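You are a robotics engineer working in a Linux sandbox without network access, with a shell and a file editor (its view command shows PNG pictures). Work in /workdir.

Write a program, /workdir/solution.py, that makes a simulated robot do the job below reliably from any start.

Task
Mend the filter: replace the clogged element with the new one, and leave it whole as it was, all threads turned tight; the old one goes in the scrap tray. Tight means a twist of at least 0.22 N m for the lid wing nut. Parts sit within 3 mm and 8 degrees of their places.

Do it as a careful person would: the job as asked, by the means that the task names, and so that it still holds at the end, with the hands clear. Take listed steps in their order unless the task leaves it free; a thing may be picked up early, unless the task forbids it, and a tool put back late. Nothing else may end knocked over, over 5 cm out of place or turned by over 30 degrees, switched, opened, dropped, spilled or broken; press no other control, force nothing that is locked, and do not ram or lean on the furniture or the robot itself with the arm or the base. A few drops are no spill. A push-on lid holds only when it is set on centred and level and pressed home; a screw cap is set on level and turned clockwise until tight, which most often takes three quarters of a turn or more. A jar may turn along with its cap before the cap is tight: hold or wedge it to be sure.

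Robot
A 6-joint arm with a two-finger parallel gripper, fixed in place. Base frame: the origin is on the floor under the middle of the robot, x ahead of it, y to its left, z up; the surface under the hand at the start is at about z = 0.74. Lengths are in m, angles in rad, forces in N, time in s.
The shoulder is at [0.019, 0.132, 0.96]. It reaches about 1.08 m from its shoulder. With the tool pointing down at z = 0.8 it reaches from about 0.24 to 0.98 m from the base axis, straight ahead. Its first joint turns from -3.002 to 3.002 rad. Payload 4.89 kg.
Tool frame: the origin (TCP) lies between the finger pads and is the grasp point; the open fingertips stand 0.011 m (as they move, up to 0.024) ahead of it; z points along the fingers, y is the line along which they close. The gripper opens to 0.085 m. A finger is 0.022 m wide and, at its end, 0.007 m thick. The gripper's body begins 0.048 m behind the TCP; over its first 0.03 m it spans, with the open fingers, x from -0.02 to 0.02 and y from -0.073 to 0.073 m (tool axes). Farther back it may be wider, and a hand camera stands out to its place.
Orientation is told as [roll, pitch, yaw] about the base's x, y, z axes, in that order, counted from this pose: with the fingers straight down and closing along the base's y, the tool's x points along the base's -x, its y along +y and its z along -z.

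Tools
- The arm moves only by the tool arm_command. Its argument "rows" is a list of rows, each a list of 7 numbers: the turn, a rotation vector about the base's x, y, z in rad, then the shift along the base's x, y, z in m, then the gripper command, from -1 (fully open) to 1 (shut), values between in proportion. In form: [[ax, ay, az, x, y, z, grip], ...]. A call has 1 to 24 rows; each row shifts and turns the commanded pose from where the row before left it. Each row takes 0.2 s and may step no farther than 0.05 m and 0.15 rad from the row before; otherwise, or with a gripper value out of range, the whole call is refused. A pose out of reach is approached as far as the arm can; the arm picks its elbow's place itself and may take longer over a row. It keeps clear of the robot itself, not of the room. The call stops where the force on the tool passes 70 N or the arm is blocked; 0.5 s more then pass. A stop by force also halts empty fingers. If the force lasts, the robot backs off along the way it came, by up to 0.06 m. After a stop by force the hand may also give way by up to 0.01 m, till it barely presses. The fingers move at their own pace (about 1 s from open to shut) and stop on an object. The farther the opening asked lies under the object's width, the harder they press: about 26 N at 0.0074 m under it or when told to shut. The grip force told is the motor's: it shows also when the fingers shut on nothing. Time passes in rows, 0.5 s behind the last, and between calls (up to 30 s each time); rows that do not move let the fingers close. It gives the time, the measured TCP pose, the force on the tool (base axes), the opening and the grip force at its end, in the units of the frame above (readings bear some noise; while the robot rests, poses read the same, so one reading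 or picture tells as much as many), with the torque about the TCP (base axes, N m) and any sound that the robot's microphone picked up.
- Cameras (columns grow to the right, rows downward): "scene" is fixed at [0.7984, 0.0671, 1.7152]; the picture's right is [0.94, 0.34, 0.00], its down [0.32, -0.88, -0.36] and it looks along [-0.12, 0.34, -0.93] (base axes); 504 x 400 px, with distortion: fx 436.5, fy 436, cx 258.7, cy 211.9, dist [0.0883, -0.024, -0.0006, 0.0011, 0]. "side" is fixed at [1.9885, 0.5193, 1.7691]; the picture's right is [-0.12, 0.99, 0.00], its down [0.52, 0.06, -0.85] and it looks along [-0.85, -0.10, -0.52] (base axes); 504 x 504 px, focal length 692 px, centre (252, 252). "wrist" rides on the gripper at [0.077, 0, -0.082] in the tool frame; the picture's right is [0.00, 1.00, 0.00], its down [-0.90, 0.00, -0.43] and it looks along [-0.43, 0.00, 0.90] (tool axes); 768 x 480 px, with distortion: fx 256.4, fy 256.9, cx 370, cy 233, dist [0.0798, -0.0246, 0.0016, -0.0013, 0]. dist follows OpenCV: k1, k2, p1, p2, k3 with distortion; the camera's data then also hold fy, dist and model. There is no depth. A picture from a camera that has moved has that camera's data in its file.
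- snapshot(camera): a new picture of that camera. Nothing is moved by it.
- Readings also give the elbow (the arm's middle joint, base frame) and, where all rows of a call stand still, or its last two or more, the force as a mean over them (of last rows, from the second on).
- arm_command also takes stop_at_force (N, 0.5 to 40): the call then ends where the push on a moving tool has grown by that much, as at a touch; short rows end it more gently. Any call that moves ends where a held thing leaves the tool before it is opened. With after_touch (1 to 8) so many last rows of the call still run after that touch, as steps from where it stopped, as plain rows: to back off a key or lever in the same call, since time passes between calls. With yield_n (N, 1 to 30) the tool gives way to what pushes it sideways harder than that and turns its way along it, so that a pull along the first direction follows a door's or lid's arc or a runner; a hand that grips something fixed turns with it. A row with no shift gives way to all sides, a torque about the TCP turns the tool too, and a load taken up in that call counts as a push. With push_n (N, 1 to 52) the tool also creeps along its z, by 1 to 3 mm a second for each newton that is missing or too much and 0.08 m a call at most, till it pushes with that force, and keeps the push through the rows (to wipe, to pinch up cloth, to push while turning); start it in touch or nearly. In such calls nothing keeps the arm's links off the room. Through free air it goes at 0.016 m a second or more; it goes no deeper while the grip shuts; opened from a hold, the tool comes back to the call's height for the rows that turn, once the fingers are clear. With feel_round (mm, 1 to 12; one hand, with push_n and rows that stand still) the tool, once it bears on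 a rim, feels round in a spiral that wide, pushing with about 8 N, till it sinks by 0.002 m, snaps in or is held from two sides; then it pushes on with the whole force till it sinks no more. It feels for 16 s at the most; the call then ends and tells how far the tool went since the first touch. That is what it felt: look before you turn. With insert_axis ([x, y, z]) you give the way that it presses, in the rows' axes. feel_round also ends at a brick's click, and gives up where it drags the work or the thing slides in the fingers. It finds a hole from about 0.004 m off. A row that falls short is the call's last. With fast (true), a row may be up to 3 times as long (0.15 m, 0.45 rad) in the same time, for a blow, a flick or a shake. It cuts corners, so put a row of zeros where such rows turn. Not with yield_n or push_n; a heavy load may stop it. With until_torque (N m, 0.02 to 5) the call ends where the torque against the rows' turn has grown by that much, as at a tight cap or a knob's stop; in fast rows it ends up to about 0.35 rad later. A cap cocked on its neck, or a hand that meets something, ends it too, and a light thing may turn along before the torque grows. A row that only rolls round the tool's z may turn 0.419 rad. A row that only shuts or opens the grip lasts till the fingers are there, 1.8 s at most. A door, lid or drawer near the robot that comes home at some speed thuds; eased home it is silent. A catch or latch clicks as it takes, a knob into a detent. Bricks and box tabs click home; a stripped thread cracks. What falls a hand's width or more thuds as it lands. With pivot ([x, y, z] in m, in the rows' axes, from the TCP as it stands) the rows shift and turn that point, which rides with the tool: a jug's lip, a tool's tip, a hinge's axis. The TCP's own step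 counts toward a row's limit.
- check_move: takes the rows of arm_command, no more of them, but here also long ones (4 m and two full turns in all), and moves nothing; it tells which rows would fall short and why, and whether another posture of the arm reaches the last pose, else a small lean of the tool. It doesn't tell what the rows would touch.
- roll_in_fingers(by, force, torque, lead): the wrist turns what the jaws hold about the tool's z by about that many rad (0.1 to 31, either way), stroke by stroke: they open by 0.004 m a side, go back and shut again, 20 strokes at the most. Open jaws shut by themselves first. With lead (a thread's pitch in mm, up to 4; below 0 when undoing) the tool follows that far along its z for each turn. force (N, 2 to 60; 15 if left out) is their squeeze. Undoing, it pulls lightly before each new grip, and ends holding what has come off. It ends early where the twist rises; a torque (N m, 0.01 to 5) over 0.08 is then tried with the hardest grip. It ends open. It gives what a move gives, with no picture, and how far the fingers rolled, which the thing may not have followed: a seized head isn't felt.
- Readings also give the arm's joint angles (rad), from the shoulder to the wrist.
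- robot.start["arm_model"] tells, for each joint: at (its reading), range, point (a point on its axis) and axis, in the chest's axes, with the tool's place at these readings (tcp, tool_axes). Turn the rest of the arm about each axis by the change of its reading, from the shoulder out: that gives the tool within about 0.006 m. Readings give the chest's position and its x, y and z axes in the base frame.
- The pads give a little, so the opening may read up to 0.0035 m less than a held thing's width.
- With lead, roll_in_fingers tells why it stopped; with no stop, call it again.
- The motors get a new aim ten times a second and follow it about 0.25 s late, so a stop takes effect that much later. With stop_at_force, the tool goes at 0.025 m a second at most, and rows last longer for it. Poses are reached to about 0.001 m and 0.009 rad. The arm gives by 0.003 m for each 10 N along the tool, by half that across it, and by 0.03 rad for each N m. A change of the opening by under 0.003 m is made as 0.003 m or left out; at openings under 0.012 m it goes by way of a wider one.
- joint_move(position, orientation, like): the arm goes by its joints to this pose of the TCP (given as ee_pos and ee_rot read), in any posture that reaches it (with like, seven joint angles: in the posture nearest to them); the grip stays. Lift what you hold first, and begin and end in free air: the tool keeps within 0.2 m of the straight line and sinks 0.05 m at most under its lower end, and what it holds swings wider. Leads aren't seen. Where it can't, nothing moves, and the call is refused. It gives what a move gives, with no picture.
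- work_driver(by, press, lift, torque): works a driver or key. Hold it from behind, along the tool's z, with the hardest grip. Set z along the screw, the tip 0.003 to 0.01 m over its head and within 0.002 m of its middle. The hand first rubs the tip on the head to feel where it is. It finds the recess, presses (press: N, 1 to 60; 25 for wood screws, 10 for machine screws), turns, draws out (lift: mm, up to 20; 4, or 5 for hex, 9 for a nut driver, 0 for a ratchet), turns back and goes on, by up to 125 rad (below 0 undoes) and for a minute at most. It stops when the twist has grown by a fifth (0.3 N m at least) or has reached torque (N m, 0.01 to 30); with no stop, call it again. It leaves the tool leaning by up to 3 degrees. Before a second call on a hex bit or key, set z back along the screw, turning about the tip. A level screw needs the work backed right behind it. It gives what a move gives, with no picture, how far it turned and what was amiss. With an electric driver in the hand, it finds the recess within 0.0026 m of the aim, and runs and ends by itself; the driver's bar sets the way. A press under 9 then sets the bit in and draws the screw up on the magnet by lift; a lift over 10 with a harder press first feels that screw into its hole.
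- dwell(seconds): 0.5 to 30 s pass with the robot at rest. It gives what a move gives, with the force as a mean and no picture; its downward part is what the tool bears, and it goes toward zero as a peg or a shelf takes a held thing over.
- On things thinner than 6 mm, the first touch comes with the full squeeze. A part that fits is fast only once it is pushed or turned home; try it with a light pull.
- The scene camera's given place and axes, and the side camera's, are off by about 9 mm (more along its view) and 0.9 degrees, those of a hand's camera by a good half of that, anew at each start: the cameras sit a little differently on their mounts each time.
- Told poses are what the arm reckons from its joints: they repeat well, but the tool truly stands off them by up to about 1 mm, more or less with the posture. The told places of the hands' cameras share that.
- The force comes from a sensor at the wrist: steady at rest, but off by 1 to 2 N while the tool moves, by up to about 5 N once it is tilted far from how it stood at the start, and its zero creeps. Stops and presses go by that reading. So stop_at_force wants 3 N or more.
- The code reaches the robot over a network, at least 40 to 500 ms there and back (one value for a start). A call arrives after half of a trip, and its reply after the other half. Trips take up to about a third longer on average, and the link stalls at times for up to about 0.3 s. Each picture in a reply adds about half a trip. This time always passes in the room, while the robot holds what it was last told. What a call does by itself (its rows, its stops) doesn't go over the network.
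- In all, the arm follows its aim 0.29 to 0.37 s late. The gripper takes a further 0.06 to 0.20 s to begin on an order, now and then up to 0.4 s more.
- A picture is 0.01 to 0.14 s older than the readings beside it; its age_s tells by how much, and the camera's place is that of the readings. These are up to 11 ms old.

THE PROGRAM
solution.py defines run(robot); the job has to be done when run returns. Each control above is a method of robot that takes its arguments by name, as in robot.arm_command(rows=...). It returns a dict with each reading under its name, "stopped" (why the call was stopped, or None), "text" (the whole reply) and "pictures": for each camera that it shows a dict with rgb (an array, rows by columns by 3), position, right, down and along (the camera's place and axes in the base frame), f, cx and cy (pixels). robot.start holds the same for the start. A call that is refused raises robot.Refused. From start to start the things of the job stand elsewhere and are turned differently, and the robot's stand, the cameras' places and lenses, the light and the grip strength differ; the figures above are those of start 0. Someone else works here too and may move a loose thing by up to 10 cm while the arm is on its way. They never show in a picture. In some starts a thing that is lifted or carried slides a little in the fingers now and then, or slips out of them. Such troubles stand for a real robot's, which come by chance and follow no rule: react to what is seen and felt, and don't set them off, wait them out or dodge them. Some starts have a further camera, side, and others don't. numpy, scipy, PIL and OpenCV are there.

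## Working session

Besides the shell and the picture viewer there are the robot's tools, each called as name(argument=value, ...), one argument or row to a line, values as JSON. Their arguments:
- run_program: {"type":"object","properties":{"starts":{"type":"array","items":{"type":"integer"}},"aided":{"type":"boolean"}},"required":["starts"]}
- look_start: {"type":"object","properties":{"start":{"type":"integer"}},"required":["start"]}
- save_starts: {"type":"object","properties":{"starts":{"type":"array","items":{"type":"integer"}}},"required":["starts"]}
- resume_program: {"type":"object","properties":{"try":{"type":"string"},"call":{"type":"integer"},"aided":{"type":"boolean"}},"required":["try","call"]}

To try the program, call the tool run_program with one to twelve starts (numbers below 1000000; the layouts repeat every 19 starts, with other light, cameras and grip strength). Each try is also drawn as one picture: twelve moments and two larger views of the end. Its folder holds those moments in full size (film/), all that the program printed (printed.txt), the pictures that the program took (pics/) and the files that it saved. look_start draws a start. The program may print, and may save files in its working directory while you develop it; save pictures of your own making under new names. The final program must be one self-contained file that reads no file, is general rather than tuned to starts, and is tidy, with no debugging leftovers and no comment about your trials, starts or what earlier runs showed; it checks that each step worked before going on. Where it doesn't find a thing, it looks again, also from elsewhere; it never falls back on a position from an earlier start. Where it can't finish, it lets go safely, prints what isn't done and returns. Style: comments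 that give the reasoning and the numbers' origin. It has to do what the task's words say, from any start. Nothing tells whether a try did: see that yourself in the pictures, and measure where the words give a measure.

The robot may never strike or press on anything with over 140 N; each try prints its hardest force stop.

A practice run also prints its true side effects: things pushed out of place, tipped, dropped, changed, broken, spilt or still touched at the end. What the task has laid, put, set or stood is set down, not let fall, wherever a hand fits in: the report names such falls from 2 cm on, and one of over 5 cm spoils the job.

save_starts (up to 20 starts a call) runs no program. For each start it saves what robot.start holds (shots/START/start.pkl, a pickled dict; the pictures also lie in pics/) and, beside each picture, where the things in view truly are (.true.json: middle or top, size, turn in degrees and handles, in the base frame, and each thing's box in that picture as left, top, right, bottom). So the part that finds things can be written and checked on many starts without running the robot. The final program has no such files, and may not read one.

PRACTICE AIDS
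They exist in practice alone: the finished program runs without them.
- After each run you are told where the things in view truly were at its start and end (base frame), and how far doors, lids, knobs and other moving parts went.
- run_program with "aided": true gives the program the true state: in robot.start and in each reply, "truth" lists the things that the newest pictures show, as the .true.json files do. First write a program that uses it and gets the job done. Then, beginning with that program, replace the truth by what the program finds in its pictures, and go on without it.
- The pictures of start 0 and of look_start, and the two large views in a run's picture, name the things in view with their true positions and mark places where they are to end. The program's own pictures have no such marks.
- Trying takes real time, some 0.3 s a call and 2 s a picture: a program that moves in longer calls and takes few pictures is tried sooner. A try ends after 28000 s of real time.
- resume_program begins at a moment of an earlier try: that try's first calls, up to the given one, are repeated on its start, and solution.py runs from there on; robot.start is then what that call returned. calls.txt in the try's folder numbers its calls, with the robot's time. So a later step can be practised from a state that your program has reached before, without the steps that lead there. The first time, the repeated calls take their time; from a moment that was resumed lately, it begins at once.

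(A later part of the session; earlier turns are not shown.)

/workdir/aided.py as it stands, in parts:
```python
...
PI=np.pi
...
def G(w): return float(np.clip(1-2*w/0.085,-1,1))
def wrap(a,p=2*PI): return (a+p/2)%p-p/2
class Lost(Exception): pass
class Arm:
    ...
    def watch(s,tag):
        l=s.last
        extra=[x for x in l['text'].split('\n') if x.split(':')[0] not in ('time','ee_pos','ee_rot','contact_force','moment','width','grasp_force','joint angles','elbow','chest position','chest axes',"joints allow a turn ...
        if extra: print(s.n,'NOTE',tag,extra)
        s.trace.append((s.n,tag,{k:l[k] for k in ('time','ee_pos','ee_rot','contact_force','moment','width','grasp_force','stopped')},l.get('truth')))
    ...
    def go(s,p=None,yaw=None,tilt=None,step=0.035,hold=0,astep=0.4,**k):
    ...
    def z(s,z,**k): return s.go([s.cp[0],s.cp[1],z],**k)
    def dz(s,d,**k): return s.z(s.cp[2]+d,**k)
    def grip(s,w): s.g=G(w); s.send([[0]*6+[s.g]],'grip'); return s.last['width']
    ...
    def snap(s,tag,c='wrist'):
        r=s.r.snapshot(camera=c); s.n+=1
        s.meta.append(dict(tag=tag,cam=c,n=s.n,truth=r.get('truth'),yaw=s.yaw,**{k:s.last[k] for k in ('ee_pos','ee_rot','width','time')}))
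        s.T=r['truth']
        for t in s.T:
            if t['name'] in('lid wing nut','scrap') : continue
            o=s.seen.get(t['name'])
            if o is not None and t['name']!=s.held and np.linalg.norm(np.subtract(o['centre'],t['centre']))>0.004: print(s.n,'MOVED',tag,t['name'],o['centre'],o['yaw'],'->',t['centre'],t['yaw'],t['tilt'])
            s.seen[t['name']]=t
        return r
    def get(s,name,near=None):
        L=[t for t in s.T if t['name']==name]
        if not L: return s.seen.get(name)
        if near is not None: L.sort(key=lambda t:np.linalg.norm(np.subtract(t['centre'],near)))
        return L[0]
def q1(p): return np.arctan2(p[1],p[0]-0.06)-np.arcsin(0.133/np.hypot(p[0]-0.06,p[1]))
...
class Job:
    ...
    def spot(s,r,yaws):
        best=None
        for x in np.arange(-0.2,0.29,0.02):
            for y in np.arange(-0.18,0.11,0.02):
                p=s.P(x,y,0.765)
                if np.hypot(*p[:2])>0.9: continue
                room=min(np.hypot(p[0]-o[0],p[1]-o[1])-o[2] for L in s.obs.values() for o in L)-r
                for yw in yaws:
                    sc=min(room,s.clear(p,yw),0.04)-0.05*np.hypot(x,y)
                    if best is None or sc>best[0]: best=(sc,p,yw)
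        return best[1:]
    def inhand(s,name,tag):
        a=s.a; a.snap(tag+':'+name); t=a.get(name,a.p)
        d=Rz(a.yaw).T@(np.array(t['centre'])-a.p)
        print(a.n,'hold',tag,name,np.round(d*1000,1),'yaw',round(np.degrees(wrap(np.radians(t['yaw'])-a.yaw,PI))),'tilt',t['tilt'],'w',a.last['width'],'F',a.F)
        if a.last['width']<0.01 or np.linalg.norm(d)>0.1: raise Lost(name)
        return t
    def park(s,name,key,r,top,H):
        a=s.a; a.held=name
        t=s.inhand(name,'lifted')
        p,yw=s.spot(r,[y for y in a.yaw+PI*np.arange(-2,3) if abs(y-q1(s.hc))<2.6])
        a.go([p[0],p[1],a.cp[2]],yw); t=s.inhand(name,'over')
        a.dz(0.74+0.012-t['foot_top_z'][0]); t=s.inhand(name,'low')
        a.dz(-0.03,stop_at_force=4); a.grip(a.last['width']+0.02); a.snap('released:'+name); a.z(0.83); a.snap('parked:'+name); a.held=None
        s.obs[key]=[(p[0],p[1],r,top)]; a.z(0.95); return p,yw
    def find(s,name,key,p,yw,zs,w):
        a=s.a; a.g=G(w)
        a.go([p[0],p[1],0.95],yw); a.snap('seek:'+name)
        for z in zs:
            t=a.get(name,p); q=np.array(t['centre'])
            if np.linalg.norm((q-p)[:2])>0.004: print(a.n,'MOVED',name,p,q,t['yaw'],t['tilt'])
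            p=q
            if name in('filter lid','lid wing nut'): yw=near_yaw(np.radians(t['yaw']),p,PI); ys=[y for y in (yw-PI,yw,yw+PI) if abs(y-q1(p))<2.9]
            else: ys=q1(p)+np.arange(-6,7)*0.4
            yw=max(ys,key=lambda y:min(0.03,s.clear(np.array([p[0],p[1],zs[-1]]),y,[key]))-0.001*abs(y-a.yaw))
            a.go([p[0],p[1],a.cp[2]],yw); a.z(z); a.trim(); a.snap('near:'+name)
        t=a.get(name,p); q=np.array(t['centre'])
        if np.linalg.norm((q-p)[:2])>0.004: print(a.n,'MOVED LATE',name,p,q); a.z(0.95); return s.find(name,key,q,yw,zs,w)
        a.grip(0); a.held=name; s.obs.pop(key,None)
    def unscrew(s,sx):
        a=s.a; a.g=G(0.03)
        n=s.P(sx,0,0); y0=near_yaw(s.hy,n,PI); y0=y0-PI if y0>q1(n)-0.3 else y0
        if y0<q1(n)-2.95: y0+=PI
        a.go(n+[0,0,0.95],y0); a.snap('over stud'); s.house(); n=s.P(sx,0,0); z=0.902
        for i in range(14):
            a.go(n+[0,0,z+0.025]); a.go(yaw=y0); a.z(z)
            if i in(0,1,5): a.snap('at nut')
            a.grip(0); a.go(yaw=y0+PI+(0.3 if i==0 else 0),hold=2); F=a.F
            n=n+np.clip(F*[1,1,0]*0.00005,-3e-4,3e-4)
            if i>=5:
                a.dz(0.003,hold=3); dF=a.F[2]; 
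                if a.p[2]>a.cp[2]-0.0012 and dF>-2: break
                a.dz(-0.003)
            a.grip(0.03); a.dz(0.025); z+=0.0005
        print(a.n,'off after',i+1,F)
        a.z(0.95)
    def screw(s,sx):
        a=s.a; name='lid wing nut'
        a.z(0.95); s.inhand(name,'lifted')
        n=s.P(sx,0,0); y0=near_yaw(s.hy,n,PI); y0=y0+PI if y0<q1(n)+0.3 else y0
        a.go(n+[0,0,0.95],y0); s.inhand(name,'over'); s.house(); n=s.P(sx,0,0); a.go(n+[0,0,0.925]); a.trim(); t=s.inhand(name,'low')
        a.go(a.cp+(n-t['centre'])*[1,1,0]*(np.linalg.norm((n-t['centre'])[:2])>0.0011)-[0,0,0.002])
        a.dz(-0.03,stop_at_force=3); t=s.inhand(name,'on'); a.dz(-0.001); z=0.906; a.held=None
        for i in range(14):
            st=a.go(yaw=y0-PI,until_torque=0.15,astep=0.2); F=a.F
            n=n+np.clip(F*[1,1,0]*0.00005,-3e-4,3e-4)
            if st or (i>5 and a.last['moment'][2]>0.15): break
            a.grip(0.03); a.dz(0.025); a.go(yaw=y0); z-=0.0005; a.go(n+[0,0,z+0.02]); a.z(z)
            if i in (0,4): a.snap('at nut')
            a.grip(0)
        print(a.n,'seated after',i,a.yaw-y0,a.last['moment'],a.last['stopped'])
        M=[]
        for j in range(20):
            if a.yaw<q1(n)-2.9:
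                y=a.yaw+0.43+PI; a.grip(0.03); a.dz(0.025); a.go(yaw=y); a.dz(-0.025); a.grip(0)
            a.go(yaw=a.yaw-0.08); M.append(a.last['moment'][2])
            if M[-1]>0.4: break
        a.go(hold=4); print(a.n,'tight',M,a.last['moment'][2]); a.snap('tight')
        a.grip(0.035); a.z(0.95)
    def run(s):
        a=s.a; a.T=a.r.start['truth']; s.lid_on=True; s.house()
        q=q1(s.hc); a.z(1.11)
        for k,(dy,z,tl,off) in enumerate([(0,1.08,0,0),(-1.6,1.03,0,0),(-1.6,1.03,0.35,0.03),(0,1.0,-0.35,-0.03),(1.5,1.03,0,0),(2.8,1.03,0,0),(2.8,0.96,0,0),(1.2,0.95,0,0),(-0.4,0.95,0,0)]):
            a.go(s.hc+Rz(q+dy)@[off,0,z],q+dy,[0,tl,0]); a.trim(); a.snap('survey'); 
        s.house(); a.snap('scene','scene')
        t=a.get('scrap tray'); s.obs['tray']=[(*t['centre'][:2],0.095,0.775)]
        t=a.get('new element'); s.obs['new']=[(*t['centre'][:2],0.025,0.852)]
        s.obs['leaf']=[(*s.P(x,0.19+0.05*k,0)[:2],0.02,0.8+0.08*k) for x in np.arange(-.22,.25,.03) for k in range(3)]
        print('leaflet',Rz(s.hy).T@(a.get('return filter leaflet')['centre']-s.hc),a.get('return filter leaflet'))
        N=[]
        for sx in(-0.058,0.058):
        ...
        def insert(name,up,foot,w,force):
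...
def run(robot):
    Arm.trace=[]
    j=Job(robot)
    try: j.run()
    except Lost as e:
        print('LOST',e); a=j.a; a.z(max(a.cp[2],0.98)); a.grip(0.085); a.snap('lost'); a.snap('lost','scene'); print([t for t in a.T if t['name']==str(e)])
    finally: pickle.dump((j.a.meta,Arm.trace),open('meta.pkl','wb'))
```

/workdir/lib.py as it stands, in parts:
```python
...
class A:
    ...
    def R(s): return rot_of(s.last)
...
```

View /workdir/c.png

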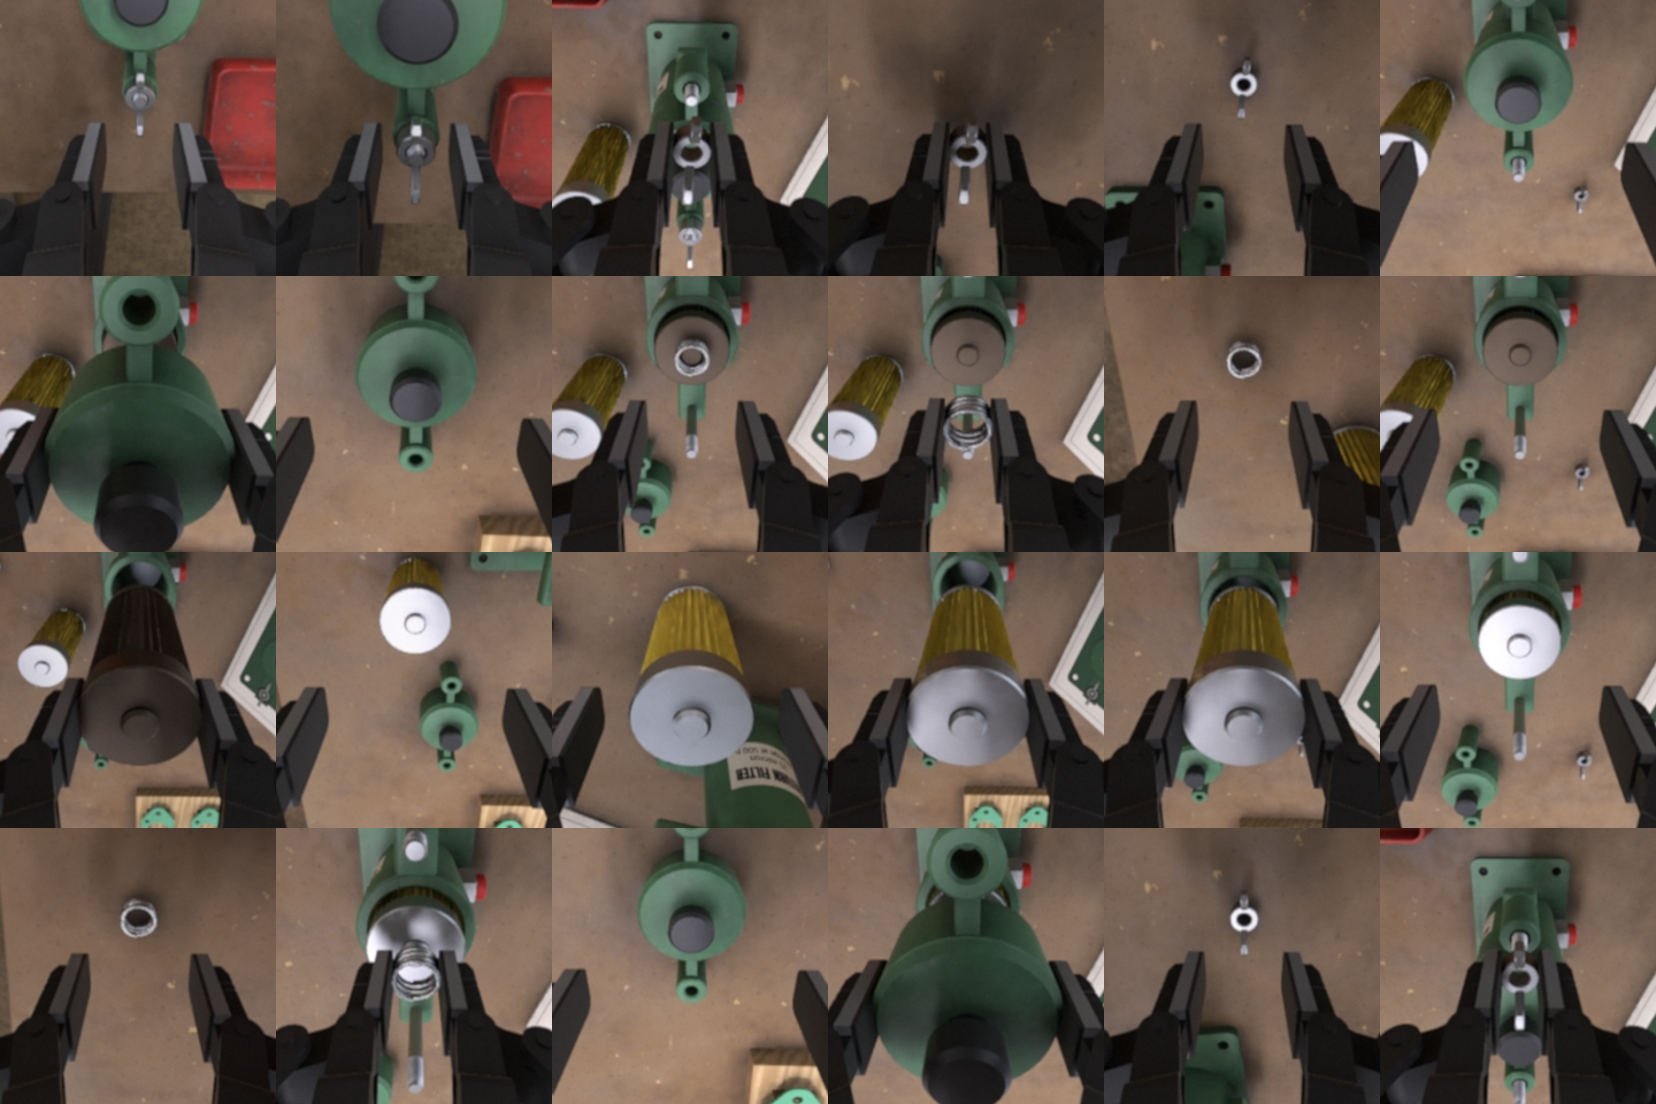

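```bash
mkdir -p /workdir/dev; cd /workdir; cat > dev/data.py <<'E'
import pickle,glob,json,numpy as np
from PIL import Image
from scipy.spatial.transform import Rotation as Rot
R0=np.diag([-1.,1,-1])
def load(run):
    m,t=pickle.load(open(f'/workdir/runs/{run}/meta.pkl','rb'))
    P=sorted((p for p in glob.glob(f'/workdir/runs/{run}/pics/*.png') if '/000_' not in p),key=lambda p:int(p.split('/')[-1].split('_')[0]))
    out=[]
    for p,e in zip(P,m):
        j=json.load(open(p[:-4]+'.json')); j['rgb']=np.array(Image.open(p).convert('RGB'))
        e=dict(e); e['pic']=j; e['id']=int(p.split('/')[-1].split('_')[0]); out.append(e)
    return out
RUNS=['011_start1','012_start2','012_start3','012_start4','012_start5']
E
cat > dev/ba.py <<'E'
import sys; sys.path.insert(0,'/workdir/dev')
from data import *
import cv2,itertools,time
from scipy.optimize import least_squares
np.set_printoptions(precision=3,suppress=True,linewidth=200)
def ba(run,free=6):
    D=[e for e in load(run) if e['tag']=='survey']
    sift=cv2.SIFT_create(contrastThreshold=0.015,enable_precise_upscale=True)
    F=[]
    for e in D:
        g=cv2.cvtColor(e['pic']['rgb'],cv2.COLOR_RGB2GRAY); k,d=sift.detectAndCompute(g,None)
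        F.append((np.array([x.pt for x in k]),d,np.array([x.size for x in k])))
    pic=D[0]['pic']
    C=np.array([e['pic']['position'] for e in D]); R=np.array([np.array([e['pic'][k] for k in('right','down','along')]).T for e in D])
    M=[]
    for i,j in itertools.combinations(range(len(D)),2):
        for a,b in cv2.BFMatcher().knnMatch(F[i][1],F[j][1],k=2):
            if a.distance<0.75*b.distance and F[i][2][a.queryIdx]<12: M.append([i,j,*F[i][0][a.queryIdx],*F[j][0][a.trainIdx]])
    M=np.array(M); M=M[np.linalg.norm(M[:,2:4]-M[:,4:6],axis=1)>5]
    def rays(x,idx,uv):
        K=np.array([[pic['f']*(1+x[6]),0,pic['cx']+x[7]*250],[0,pic['fy']*(1+x[6]),pic['cy']+x[8]*250],[0,0,1]])
        n=cv2.undistortPointsIter(uv[:,None].copy(),K,np.array(pic['dist'])+[x[9],x[10],0,0,0],None,None,(3,20,1e-9))[:,0]
        d=np.c_[n,np.ones(len(n))]@Rot.from_rotvec(x[3:6]).as_matrix().T; d/=np.linalg.norm(d,axis=1)[:,None]
        return C[idx]+R[idx]@x[:3],np.einsum('nij,nj->ni',R[idx],d)
    def res(x,M,full=False):
        x=np.r_[x,np.zeros(11-len(x))]
        c1,d1=rays(x,M[:,0].astype(int),M[:,2:4]); c2,d2=rays(x,M[:,1].astype(int),M[:,4:6])
        n=np.cross(d1,d2); nn=np.linalg.norm(n,axis=1); b=c2-c1
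        t1=(np.cross(b,d2)*n).sum(1)/nn**2; t2=(np.cross(b,d1)*n).sum(1)/nn**2
        r=(b*n).sum(1)/nn/np.hypot(t1,t2)*256
        if full: return r,c1+d1*t1[:,None],t1,t2,nn
        return r
    r,P,t1,t2,nn=res(np.zeros(6),M,True); M=M[(abs(r)<12)&(t1>0.05)&(t2>0.05)&(nn>0.05)&(t1<2)]
    x=np.zeros(free)
    for s in(3,1,0.4):
        o=least_squares(res,x,args=(M,),loss='cauchy',f_scale=s,x_scale=0.01,diff_step=None); x=o.x
    r,P,t1,t2,nn=res(x,M,True)
    sd=np.sqrt(np.diag(np.linalg.inv(o.jac.T@o.jac)))*np.median(abs(r))*1.5
    h=np.histogram(P[:,2],np.arange(0.72,0.76,0.001))
    print(run,len(M),'med',round(np.median(abs(r)),3),x*1000,'sd',sd*1000,'z',h[1][h[0].argmax()].round(4),h[0].max())
    return x
if __name__=='__main__':
    for r in RUNS:
        ba(r,6); ba(r,11)
E
time python3 dev/ba.py
```

```text
011_start1 2609 med 0.131 [-5.521 -1.279 -3.246  1.799  2.832 -5.214] sd [0.047 0.058 0.097 0.126 0.154 0.254] z 0.741 29
011_start1 2609 med 0.124 [-5.639 -1.428 -3.745  3.451  2.331 -4.699 -1.784 -0.965 -2.847  0.462  0.044] sd [0.054 0.072 0.212 0.269 0.164 0.254 0.522 0.173 0.393 0.892 0.263] z 0.74 24
012_start2 1942 med 0.184 [  1.341  -2.387  -4.309  -3.554   6.893 -13.078] sd [0.07  0.111 0.194 0.232 0.272 0.518] z 0.758 17
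012_start2 1942 med 0.169 [  1.121  -2.48   -5.881  -1.519   5.691 -12.712   0.158  -2.257  -3.145   4.372  -1.06 ] sd [0.085 0.13  0.382 0.481 0.302 0.49  0.912 0.293 0.707 1.67  0.559] z 0.747 16
012_start3 2761 med 0.145 [-0.271 -1.726 -6.205 -6.388 -3.893 -7.51 ] sd [0.057 0.074 0.11  0.146 0.179 0.276] z 0.747 21
012_start3 2761 med 0.135 [-0.72  -1.981 -7.634 -3.917 -4.618 -6.669 -1.218 -2.424 -4.046  4.472 -1.051] sd [0.061 0.091 0.248 0.293 0.187 0.27  0.603 0.186 0.458 1.006 0.289] z 0.745 22
012_start4 2298 med 0.145 [ 1.561  2.456  7.842  4.801 11.716 -2.109] sd [0.056 0.071 0.121 0.144 0.182 0.304] z 0.74 19
012_start4 2298 med 0.128 [ 1.23   2.437  7.202  6.015 10.791 -1.569 -0.925 -2.326 -1.88   0.878 -0.098] sd [0.054 0.089 0.243 0.304 0.176 0.282 0.576 0.187 0.472 0.914 0.28 ] z 0.74 19
012_start5 3800 med 0.154 [-0.458  1.706 -3.076 -0.553 -1.261  0.491] sd [0.043 0.059 0.088 0.141 0.159 0.29 ] z 0.753 16
012_start5 3800 med 0.147 [-0.592  1.645 -3.419  0.491 -2.059  0.986 -1.329 -1.446 -1.681  0.904 -0.349] sd [0.044 0.069 0.225 0.31  0.178 0.284 0.627 0.171 0.449 1.329 0.426] z 0.74 16
real	0m30.085s
user	0m45.672s
sys	0m1.197s
```

```bash
cd /workdir; python3 - <<'E'
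import json,glob,collections
S=collections.defaultdict(collections.Counter)
for i in range(19):
    for f in glob.glob(f'shots/{i}/pics/*scene*.true.json'):
        j=json.load(open(f)); j=j if isinstance(j,list) else j.get('things',j)
        for t in j:
            S[t['name']][(tuple(t['size']),tuple(t.get('foot_top_z',())))]+=1
for k,v in S.items(): print(k,dict(v))
E
python3 - <<'E'
import pickle
for r in('011_start1','012_start4'):
    m,t=pickle.load(open(f'/workdir/runs/{r}/meta.pkl','rb'))
    for n,tag,d,tr in t[-9:]: print(n,tag,d['time'],d['ee_pos'],d['ee_rot'][2],d['contact_force'],d['width'],d['stopped'])
    for e in m[-4:]: print(e['n'],e['tag'],[(x['centre'],x['yaw'],x['tilt']) for x in e['truth'] if x['name']=='lid wing nut'])
E
```

```text
new element {((0.05, 0.049, 0.112), (0.74, 0.852)): 19}
filter lid {((0.138, 0.068, 0.058), (0.84, 0.898)): 19}
lid wing nut {((0.04, 0.017, 0.021), (0.876, 0.897)): 38}
scrap {((0.144, 0.124), ()): 19}
scrap tray {((0.15, 0.13, 0.035), (0.74, 0.775)): 14}
filter housing {((0.14, 0.098, 0.151), (0.74, 0.89)): 13}
return filter leaflet {((0.42, 0.193, 0.265), (0.74, 1.005)): 10}
174 go 259.6 [0.5925, 0.2976, 0.9307] -2.36 [-0.3, 0.3, 0.2] 0.0295 None
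175 go 260.6 [0.5927, 0.2979, 0.9059] -2.358 [-0.2, 0.2, 0.4] 0.0295 None
176 grip 262.0 [0.5927, 0.2979, 0.9059] -2.358 [-0.3, -0.1, 0.5] 0.0169 None
177 go 264.8 [0.5925, 0.298, 0.906] 0.787 [0.1, 0.3, -0.2] 0.0169 None
178 go 266.4 [0.5926, 0.2982, 0.9088] 0.787 [-0.1, -0.1, -0.5] 0.0169 None
179 go 267.6 [0.592, 0.298, 0.95] 0.787 [-0.5, 0.8, -0.4] 0.0169 None
181 go 269.8 [0.7061, 0.1857, 0.9494] 0.787 [-0.4, 0.0, 0.1] 0.0 stopped in row 5: the held thing left the tool; the commanded pose is now the measured one
183 go 271.0 [0.7053, 0.1856, 0.9794] 0.787 [-0.4, 0.0, -0.3] 0.0 None
184 grip 273.2 [0.7057, 0.1854, 0.9795] 0.787 [-0.3, -0.3, -0.1] 0.0853 None
180 lifted:lid wing nut [([0.396, 0.184, 0.75], -142.0, 0), ([0.592, 0.298, 0.935], -143.0, 0)]
182 over:lid wing nut [([0.396, 0.184, 0.75], -142.0, 0), ([0.677, 0.214, 0.75], 171.0, 0)]
185 lost [([0.396, 0.184, 0.75], -142.0, 0), ([0.677, 0.214, 0.75], 171.0, 0)]
186 lost [([0.396, 0.184, 0.75], -142.0, 0), ([0.677, 0.214, 0.75], 171.0, 0)]
174 go 240.3 [0.7348, 0.4396, 0.931] -2.36 [0.4, 0.8, -0.2] 0.0296 None
175 go 241.2 [0.7349, 0.4396, 0.9058] -2.358 [-0.7, 0.9, 0.6] 0.0296 None
176 grip 242.6 [0.7354, 0.4391, 0.9061] -2.358 [1.3, -0.7, 0.7] 0.0168 None
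177 go 245.3 [0.7349, 0.4391, 0.9062] 0.784 [0.3, 0.5, 0.2] 0.0168 None
178 go 246.8 [0.735, 0.4391, 0.909] 0.784 [0.1, 0.5, -0.4] 0.0168 None
179 go 247.9 [0.7349, 0.4392, 0.9497] 0.784 [-0.9, 0.5, -0.2] 0.0168 None
181 go 250.1 [0.8213, 0.2719, 0.9498] 0.784 [0.1, 0.1, 0.0] 0.0 stopped in row 6: the held thing left the tool; the commanded pose is now the measured one
183 go 251.1 [0.8213, 0.2721, 0.9797] 0.784 [-0.9, 1.1, 0.0] 0.0 None
184 grip 253.2 [0.8213, 0.2721, 0.9796] 0.784 [-0.8, 1.2, -0.2] 0.0852 None
180 lifted:lid wing nut [([0.539, 0.327, 0.75], -139.0, 0), ([0.735, 0.439, 0.935], -141.0, 0)]
182 over:lid wing nut [([0.539, 0.327, 0.75], -139.0, 0), ([0.812, 0.244, 0.748], 154.0, 90)]
185 lost [([0.539, 0.327, 0.75], -139.0, 0), ([0.812, 0.244, 0.748], 154.0, 90)]
186 lost [([0.539, 0.327, 0.75], -139.0, 0), ([0.812, 0.244, 0.748], 154.0, 90)]
```

```bash
cd /workdir; python3 - <<'E'
import re,json,glob,numpy as np
s=open('aided.py').read()
s=s.replace("        print(a.n,'hold',tag,name,np.round(d*1000,1),'yaw',round(np.degrees(wrap(np.radians(t['yaw'])-a.yaw,PI))),'tilt',t['tilt'],'w',a.last['width'],'F',a.F)\n",
"        if tag=='lifted': s.d0=d; s.nl=getattr(s,'nl',0)+1\n        if tag!='on' and (np.linalg.norm(d-s.d0)>0.0019 or t['tilt']>1): print(a.n,'SLID',s.nl,tag,name[-7:],np.round(s.d0*1000),np.round(d*1000),t['tilt']); s.d0=d\n")
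s=s.replace("raise Lost(name)\n","s.lost=t; raise Lost(name)\n")
s=s.replace("if extra: print(s.n,'NOTE',tag,extra)","extra=[x[:60] for x in extra if 'force' not in x and 'torque' not in x and 'twist' not in x and 'push' not in x]\n        if extra: print(s.n,'NOTE',extra)")
s=s.replace("np.hypot(*p[:2])>0.9","np.hypot(*p[:2])>0.82")
s=s.replace("        print(a.n,'off after',i+1,F)\n","        if i!=8: print(a.n,'off after',i+1)\n")
s=s.replace("        print(a.n,'seated after',i,a.yaw-y0,a.last['moment'],a.last['stopped'])\n","")
s=s.replace("print(a.n,'tight',M,a.last['moment'][2])","print(a.n,'tight',i,len(M),M[-1],a.last['moment'][2])")
s=re.sub(r"        print\('leaflet'.*\n","",s)
# strokes without lifting
s=s.replace("a.go(n+[0,0,z+0.025]); a.go(yaw=y0); a.z(z)\n","a.go(yaw=y0); a.go(n+[0,0,z],step=0.02)\n")
s=s.replace("a.grip(0.03); a.dz(0.025); z+=0.0005","a.grip(0.05); z+=0.0003").replace("z=0.902\n","z=0.9015\n")
s=s.replace("a.grip(0.03); a.dz(0.025); a.go(yaw=y0); z-=0.0005; a.go(n+[0,0,z+0.02]); a.z(z)","a.grip(0.05); a.go(yaw=y0); z-=0.0005; a.go(n+[0,0,z])").replace("z=0.906; a.held","z=0.9055; a.held")
s=s.replace("y0=y0+PI if y0<q1(n)+0.3 else y0\n","y0=y0+PI if y0<q1(n)-0.1 else y0\n").replace("y0=y0-PI if y0>q1(n)-0.3 else y0","y0=y0-PI if y0>q1(n)-0.2 else y0")
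s=s.replace("[(0,1.08,0,0),(-1.6,1.03,0,0),(-1.6,1.03,0.35,0.03),(0,1.0,-0.35,-0.03),(1.5,1.03,0,0),(2.8,1.03,0,0),(2.8,0.96,0,0),(1.2,0.95,0,0),(-0.4,0.95,0,0)]",
 "[(0,1.1,0,0),(-1.2,1.08,0.4,0),(-2.4,1.1,0,0.05),(-1.2,1.08,-0.3,-0.05),(0.4,1.08,0.4,0.03),(1.5,1.1,0,0),(2.6,1.08,0.3,0),(2.6,0.95,0,0),(1.1,0.95,0.3,0),(-0.5,0.95,0,0)]")
s=s.replace("    def park(s,name,key,r,top,H):\n","""    def search(s,name):
        a=s.a; c=np.array(s.lost['centre']); print(a.n,'LOST',s.nl,name,'at',a.p,'lies',c,s.lost['yaw'],s.lost['tilt'])
        a.z(1.06); a.grip(0.085); a.held=None; q=q1(a.cp); p=a.cp
        for dy in(-1.5,0,1.5): a.go(p,q+dy); a.snap('lost:'+name)
        t=a.get(name,c); c=np.array(t['centre']); a.seen[name]=t
        if c[2]>0.7 and np.hypot(*c[:2])<0.88:
            for dy in(1.5,-1): a.go([c[0],c[1],0.93],q+dy); a.snap('lostnear:'+name)
        return t
    def park(s,name,key,r,top,H):
        try: return s.park1(name,key,r,top,H)
        except Lost:
            t=s.search(name); c=np.array(t['centre']); s.obs[key]=[(c[0],c[1],r,top)]
            s.bad=getattr(s,'bad',set())|({key} if t['tilt']>10 else set()); s.a.z(0.97); return c,s.a.yaw
    def park1(s,name,key,r,top,H):
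""")
s=s.replace("        a=s.a; a.g=G(w)\n        a.go([p[0],p[1],0.95],yw); a.snap('seek","        a=s.a; a.g=G(w)\n        if key in getattr(s,'bad',()): raise StopIteration\n        a.go([p[0],p[1],0.95],yw); a.snap('seek")
s=s[:s.index("    except Lost as e:")]+"""    except Lost as e: j.search(str(e))
    except StopIteration: print('part lies badly')
    finally: pickle.dump((j.a.meta,Arm.trace),open('meta.pkl','wb'))
"""
s=s.replace("print(s.n,'MOVED',tag,t['name'],o['centre'],o['yaw'],'->',t['centre'],t['yaw'],t['tilt'])","print(s.n,'MOVED',tag,t['name'],o['centre'],'->',t['centre'],t['yaw']-o['yaw'],t['tilt'])")
open('aided2.py','w').write(s); open('solution.py','w').write(s)
for i in range(19):
    j=json.load(open(glob.glob(f'shots/{i}/pics/*scene*.true.json')[0])); j=j if isinstance(j,list) else j.get('things',j)
    print(i,[round(float(np.hypot(*t['centre'][:2])),2) for t in j if t['name'] in('new element','filter lid')],end=' ')
E
python3 -c "import ast;ast.parse(open('/workdir/solution.py').read())"
```

```text
0 [0.92, 0.73] 1 [0.8, 0.61] 2 [0.84, 0.68] 3 [0.75, 0.64] 4 [0.8, 0.8] 5 [0.98, 0.75] 6 [0.73, 0.66] 7 [0.79, 0.63] 8 [0.85, 0.63] 9 [0.75, 0.58] 10 [0.93, 0.72] 11 [0.89, 0.67] 12 [0.89, 0.77] 13 [0.59, 0.7] 14 [0.84, 0.69] 15 [0.81, 0.66] 16 [0.78, 0.67] 17 [0.67, 0.7] 18 [0.86, 0.67] 
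```

run_program(
  starts=[1,4,6,7,8,9,13,14,15,16,17,18],
  aided=true,
)

```text
start 1: the program ran to its end; ended at 412 s after 282 calls; force stops 0; side effects: none; picture: runs/013_start1/film.png
truly, at the start (base frame, m): new element middle [0.728, 0.33, 0.796], turned 78.0 degrees; filter lid middle [0.553, 0.256, 0.869], turned 45.0 degrees; lid wing nut middle [0.512, 0.215, 0.886], turned 45.0 degrees; lid wing nut middle [0.594, 0.297, 0.886], turned 45.0 degrees; scrap top [0.539, 0.044, 0.744], turned 45.0 degrees; scrap tray middle [0.539, 0.044, 0.757], turned 45.0 degrees; filter housing middle [0.551, 0.258, 0.815], turned 45.0 degrees
truly, at the end (base frame, m): new element middle [0.552, 0.256, 0.808], turned 64.0 degrees; filter spring middle [0.552, 0.257, 0.866], turned 45.0 degrees; filter lid middle [0.664, 0.447, 0.769], turned -139.0 degrees; lid wing nut middle [0.397, 0.185, 0.75], turned -143.0 degrees; lid wing nut middle [0.707, 0.186, 0.75], turned -144.0 degrees; clogged element middle [0.539, 0.044, 0.8], turned 45.0 degrees; scrap top [0.539, 0.044, 0.744], turned 45.0 degrees; filter housing middle [0.55, 0.258, 0.815], turned 45.0 degrees; pump gasket middle [0.868, 0.617, 0.768], turned 45.0 degrees; pump gasket middle [0.805, 0.679, 0.768], turned 45.0 degrees; return filter leaflet middle [0.364, 0.406, 0.873], turned 41.0 degrees; pump parts board middle [0.774, 0.711, 0.753], turned 45.0 degrees; gear housing middle [0.743, 0.742, 0.767], turned 45.0 degrees; pump cover middle [0.681, 0.804, 0.765], turned 45.0 degrees
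t [0.868, 0.617, 0.768] -> [0.805, 0.679, 0.768] 0.0 0
222 MOVED near:new element pump gasket [0.805, 0.679, 0.768] -> [0.868, 0.617, 0.768] 0.0 0
222 MOVED near:new element pump gasket [0.868, 0.617, 0.768] -> [0.805, 0.679, 0.768] 0.0 0
225 MOVED near:new element pump gasket [0.805, 0.679, 0.768] -> [0.868, 0.617, 0.768] 0.0 0
225 MOVED near:new element pump gasket [0.868, 0.617, 0.768] -> [0.805, 0.679, 0.768] 0.0 0
228 MOVED lifted:new element pump gasket [0.805, 0.679, 0.768] -> [0.868, 0.617, 0.768] 0.0 0
228 MOVED lifted:new element pump gasket [0.868, 0.617, 0.768] -> [0.805, 0.679, 0.768] 0.0 0
251 SLID 7 over  spring [  1.  -0. -18.] [  1.  -0. -16.] 0
261 MOVED seek:filter lid pump gasket [0.805, 0.679, 0.768] -> [0.868, 0.617, 0.768] 0.0 0
261 MOVED seek:filter lid pump gasket [0.868, 0.617, 0.768] -> [0.805, 0.679, 0.768] 0.0 0
264 MOVED near:filter lid pump gasket [0.805, 0.679, 0.768] -> [0.868, 0.617, 0.768] 0.0 0
264 MOVED near:filter lid pump gasket [0.868, 0.617, 0.768] -> [0.805, 0.679, 0.768] 0.0 0
267 MOVED near:filter lid pump gasket [0.805, 0.679, 0.768] -> [0.868, 0.617, 0.768] 0.0 0
267 MOVED near:filter lid pump gasket [0.868, 0.617, 0.768] -> [0.805, 0.679, 0.768] 0.0 0
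269 NOTE ['heard: thud', 'stopped in row 8: the held thing left the tool; the commande']
270 MOVED lifted:filter lid pump gasket [0.805, 0.679, 0.768] -> [0.868, 0.617, 0.768] 0.0 0
270 MOVED lifted:filter lid pump gasket [0.868, 0.617, 0.768] -> [0.805, 0.679, 0.768] 0.0 0
270 LOST 8 filter lid at [0.6651 0.4542 0.9568] lies [0.664 0.447 0.769] -139.0 0
274 MOVED lost:filter lid pump gasket [0.805, 0.679, 0.768] -> [0.868, 0.617, 0.768] 0.0 0
274 MOVED lost:filter lid pump gasket [0.868, 0.617, 0.768] -> [0.805, 0.679, 0.768] 0.0 0
276 MOVED lost:filter lid pump gasket [0.805, 0.679, 0.768] -> [0.868, 0.617, 0.768] 0.0 0
276 MOVED lost:filter lid pump gasket [0.868, 0.617, 0.768] -> [0.805, 0.679, 0.768] 0.0 0
278 MOVED lost:filter lid pump gasket [0.805, 0.679, 0.768] -> [0.868, 0.617, 0.768] 0.0 0
278 MOVED lost:filter lid pump gasket [0.868, 0.617, 0.768] -> [0.805, 0.679, 0.768] 0.0 0
280 MOVED lostnear:filter lid pump gasket [0.805, 0.679, 0.768] -> [0.868, 0.617, 0.768] 0.0 0
280 MOVED lostnear:filter lid pump gasket [0.868, 0.617, 0.768] -> [0.805, 0.679, 0.768] 0.0 0
282 MOVED lostnear:filter lid pump gasket [0.805, 0.679, 0.768] -> [0.868, 0.617, 0.768] 0.0 0
282 MOVED lostnear:filter lid pump gasket [0.868, 0.617, 0.768] -> [0.805, 0.679, 0.768] 0.0 0

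start 4: the program crashed; ended at 404 s after 269 calls; force stops 0; side effects: none; picture: runs/013_start4/film.png
truly, at the start (base frame, m): new element middle [0.638, 0.489, 0.796], turned -29.0 degrees; filter lid middle [0.694, 0.398, 0.869], turned 45.0 degrees; lid wing nut middle [0.653, 0.356, 0.886], turned 45.0 degrees; lid wing nut middle [0.735, 0.439, 0.886], turned 45.0 degrees; scrap top [0.68, 0.185, 0.744], turned 45.0 degrees
truly, at the end (base frame, m): new element middle [0.638, 0.489, 0.796], turned -29.0 degrees; filter lid middle [0.688, 0.396, 0.869], turned 43.0 degrees; lid wing nut middle [0.645, 0.357, 0.891], turned 31.0 degrees; lid wing nut middle [0.772, 0.396, 0.752], turned -38.0 degrees; scrap top [0.68, 0.185, 0.744], turned 45.0 degrees; filter housing middle [0.686, 0.398, 0.815], turned 43.0 degrees; scrap tray middle [0.68, 0.185, 0.757], turned 45.0 degrees; return filter leaflet middle [0.482, 0.56, 0.873], turned 50.0 degrees
10 NOTE ['out of reach, approached as far as the arm can: row 15 (row ']
115 off after 14
119 SLID 1 over ing nut [ -1.   1. -58.] [ 99. -62. -57.] 0
119 LOST 1 lid wing nut at [0.5383 0.3269 0.9485] lies [0.652 0.353 0.891] 44.0 0
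225 off after 14
229 SLID 2 over ing nut [  1.   1. -58.] [105. -58. -58.] 0
229 LOST 2 lid wing nut at [0.5371 0.3185 0.9493] lies [0.652 0.352 0.891] 44.0 0
251 NOTE ['heard: thud', 'stopped in row 5: the held thing left the tool; the commande']
252 MOVED lifted:filter lid filter housing [0.691, 0.395, 0.815] -> [0.686, 0.398, 0.815] -3.0 0
254 SLID 3 over ter lid [  1.   5. -80.] [201. -55. -80.] 0
254 LOST 3 filter lid at [0.509  0.2894 0.9488] lies [0.688 0.396 0.869] 43.0 0
Traceback (most recent call last):
  File "solution.py", line 223, in run
    try: j.run()
         ~~~~~^^
  File "solution.py", line 200, in run
    onhouse('filter spring',0.04,0.885,0.95); S=s.park('filter spring','spring',0.02,0.753,0)
    ~~~~~~~^^^^^^^^^^^^^^^^^^^^^^^^^^^^^^^^^
  File "solution.py", line 198, in onhouse
    t=a.get(name); a.go([*t['centre'][:2],0.92],near_yaw(s.hy,s.hc,PI)); a.snap('on house:'+name); a.z(z); a.snap('at:'+name); a.grip(0); a.held=name; a.snap('gripped:'+name); a.z(up,step=0.02)
                          ~^^^^^^^^^^
TypeError: 'NoneType' object is not subscriptable

start 6: the program ran to its end; ended at 345 s after 240 calls; force stops 1, the hardest at 70 N; side effects: none; picture: runs/013_start6/film.png
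truly, at the start (base frame, m): new element middle [0.691, 0.247, 0.796], turned 44.0 degrees; filter lid middle [0.588, 0.291, 0.869], turned 45.0 degrees; lid wing nut middle [0.547, 0.25, 0.886], turned 45.0 degrees; lid wing nut middle [0.629, 0.332, 0.886], turned 45.0 degrees; scrap top [0.574, 0.079, 0.744], turned 45.0 degrees; filter housing middle [0.586, 0.293, 0.815], turned 45.0 degrees; scrap tray middle [0.574, 0.079, 0.757], turned 45.0 degrees; return filter leaflet middle [0.509, 0.489, 0.873], turned 51.0 degrees
truly, at the end (base frame, m): new element middle [0.691, 0.248, 0.796], turned 48.0 degrees; filter spring middle [0.7, 0.151, 0.746], turned 45.0 degrees; filter lid middle [0.461, 0.302, 0.769], turned 45.0 degrees; lid wing nut middle [0.431, 0.22, 0.75], turned -157.0 degrees; lid wing nut middle [0.614, 0.462, 0.75], turned -156.0 degrees; clogged element middle [0.574, 0.079, 0.8], turned 45.0 degrees; scrap top [0.574, 0.079, 0.744], turned 45.0 degrees; filter housing middle [0.585, 0.294, 0.815], turned 45.0 degrees; scrap tray middle [0.574, 0.079, 0.757], turned 45.0 degrees; return filter leaflet middle [0.475, 0.522, 0.873], turned 48.0 degrees
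ps so far: 1, the hardest at 70 N']
169 NOTE ['stops so far: 1, the hardest at 70 N']
171 NOTE ['stops so far: 1, the hardest at 70 N']
172 MOVED low:filter lid return filter leaflet [0.492, 0.5, 0.873] -> [0.477, 0.518, 0.873] -4.0 0
173 NOTE ['stops so far: 1, the hardest at 70 N']
174 NOTE ['stops so far: 1, the hardest at 70 N']
175 MOVED released:filter lid return filter leaflet [0.477, 0.518, 0.873] -> [0.475, 0.522, 0.873] 0.0 0
176 NOTE ['stops so far: 1, the hardest at 70 N']
178 NOTE ['stops so far: 1, the hardest at 70 N']
179 NOTE ['stops so far: 1, the hardest at 70 N']
181 NOTE ['stops so far: 1, the hardest at 70 N']
183 NOTE ['stops so far: 1, the hardest at 70 N']
185 NOTE ['stops so far: 1, the hardest at 70 N']
187 NOTE ['stops so far: 1, the hardest at 70 N']
189 NOTE ['stops so far: 1, the hardest at 70 N']
191 NOTE ['stops so far: 1, the hardest at 70 N']
193 NOTE ['stops so far: 1, the hardest at 70 N']
194 NOTE ['stops so far: 1, the hardest at 70 N']
196 NOTE ['stops so far: 1, the hardest at 70 N']
198 NOTE ['stops so far: 1, the hardest at 70 N']
199 NOTE ['stops so far: 1, the hardest at 70 N']
201 NOTE ['stops so far: 1, the hardest at 70 N']
203 NOTE ['stops so far: 1, the hardest at 70 N']
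205 NOTE ['stops so far: 1, the hardest at 70 N']
207 NOTE ['stops so far: 1, the hardest at 70 N']
209 NOTE ['stops so far: 1, the hardest at 70 N']
211 NOTE ['stops so far: 1, the hardest at 70 N']
212 NOTE ['stops so far: 1, the hardest at 70 N']
214 NOTE ['stops so far: 1, the hardest at 70 N']
215 NOTE ['stops so far: 1, the hardest at 70 N']
216 NOTE ['stops so far: 1, the hardest at 70 N']
218 NOTE ['stops so far: 1, the hardest at 70 N']
220 NOTE ['stops so far: 1, the hardest at 70 N']
221 NOTE ['stops so far: 1, the hardest at 70 N']
223 NOTE ['stops so far: 1, the hardest at 70 N']
224 NOTE ['stops so far: 1, the hardest at 70 N']
226 NOTE ['stops so far: 1, the hardest at 70 N']
227 NOTE ['heard: thud', 'stops so far: 1, the hardest at 70 N', 'stopped in row 7: the held thing left the tool; the commande']
228 LOST 6 new element at [0.6908 0.2468 1.0106] lies [0.691 0.248 0.796] 48.0 0
229 NOTE ['stops so far: 1, the hardest at 70 N']
230 NOTE ['stops so far: 1, the hardest at 70 N']
231 NOTE ['stops so far: 1, the hardest at 70 N']
233 NOTE ['stops so far: 1, the hardest at 70 N']
235 NOTE ['stops so far: 1, the hardest at 70 N']
237 NOTE ['stops so far: 1, the hardest at 70 N']
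239 NOTE ['stops so far: 1, the hardest at 70 N']

start 7: the program ran to its end; ended at 621 s after 440 calls; force stops 0; side effects: none; picture: runs/013_start7/film.png
truly, at the start (base frame, m): new element middle [0.621, 0.489, 0.796], turned -14.0 degrees; filter lid middle [0.518, 0.362, 0.869], turned 45.0 degrees; lid wing nut middle [0.477, 0.321, 0.886], turned 45.0 degrees; lid wing nut middle [0.559, 0.403, 0.886], turned 45.0 degrees; scrap top [0.503, 0.15, 0.744], turned 45.0 degrees; return filter leaflet middle [0.298, 0.544, 0.873], turned 29.0 degrees; filter housing middle [0.515, 0.364, 0.815], turned 45.0 degrees
truly, at the end (base frame, m): new element middle [0.517, 0.362, 0.808], turned 138.0 degrees; filter lid middle [0.517, 0.363, 0.869], turned 45.0 degrees; lid wing nut middle [0.476, 0.322, 0.886], turned 24.0 degrees; lid wing nut middle [0.558, 0.404, 0.886], turned -145.0 degrees; clogged element middle [0.503, 0.15, 0.8], turned 45.0 degrees; scrap top [0.503, 0.15, 0.744], turned 45.0 degrees; filter housing middle [0.515, 0.365, 0.815], turned 45.0 degrees; scrap tray middle [0.503, 0.15, 0.757], turned 45.0 degrees; return filter leaflet middle [0.298, 0.544, 0.873], turned 29.0 degrees
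[0.832, 0.723, 0.768] -> [0.77, 0.786, 0.768] 0.0 0
219 MOVED seek:new element pump gasket [0.77, 0.786, 0.768] -> [0.832, 0.723, 0.768] 0.0 0
219 MOVED seek:new element pump gasket [0.832, 0.723, 0.768] -> [0.77, 0.786, 0.768] 0.0 0
222 MOVED near:new element pump gasket [0.77, 0.786, 0.768] -> [0.832, 0.723, 0.768] 0.0 0
222 MOVED near:new element pump gasket [0.832, 0.723, 0.768] -> [0.77, 0.786, 0.768] 0.0 0
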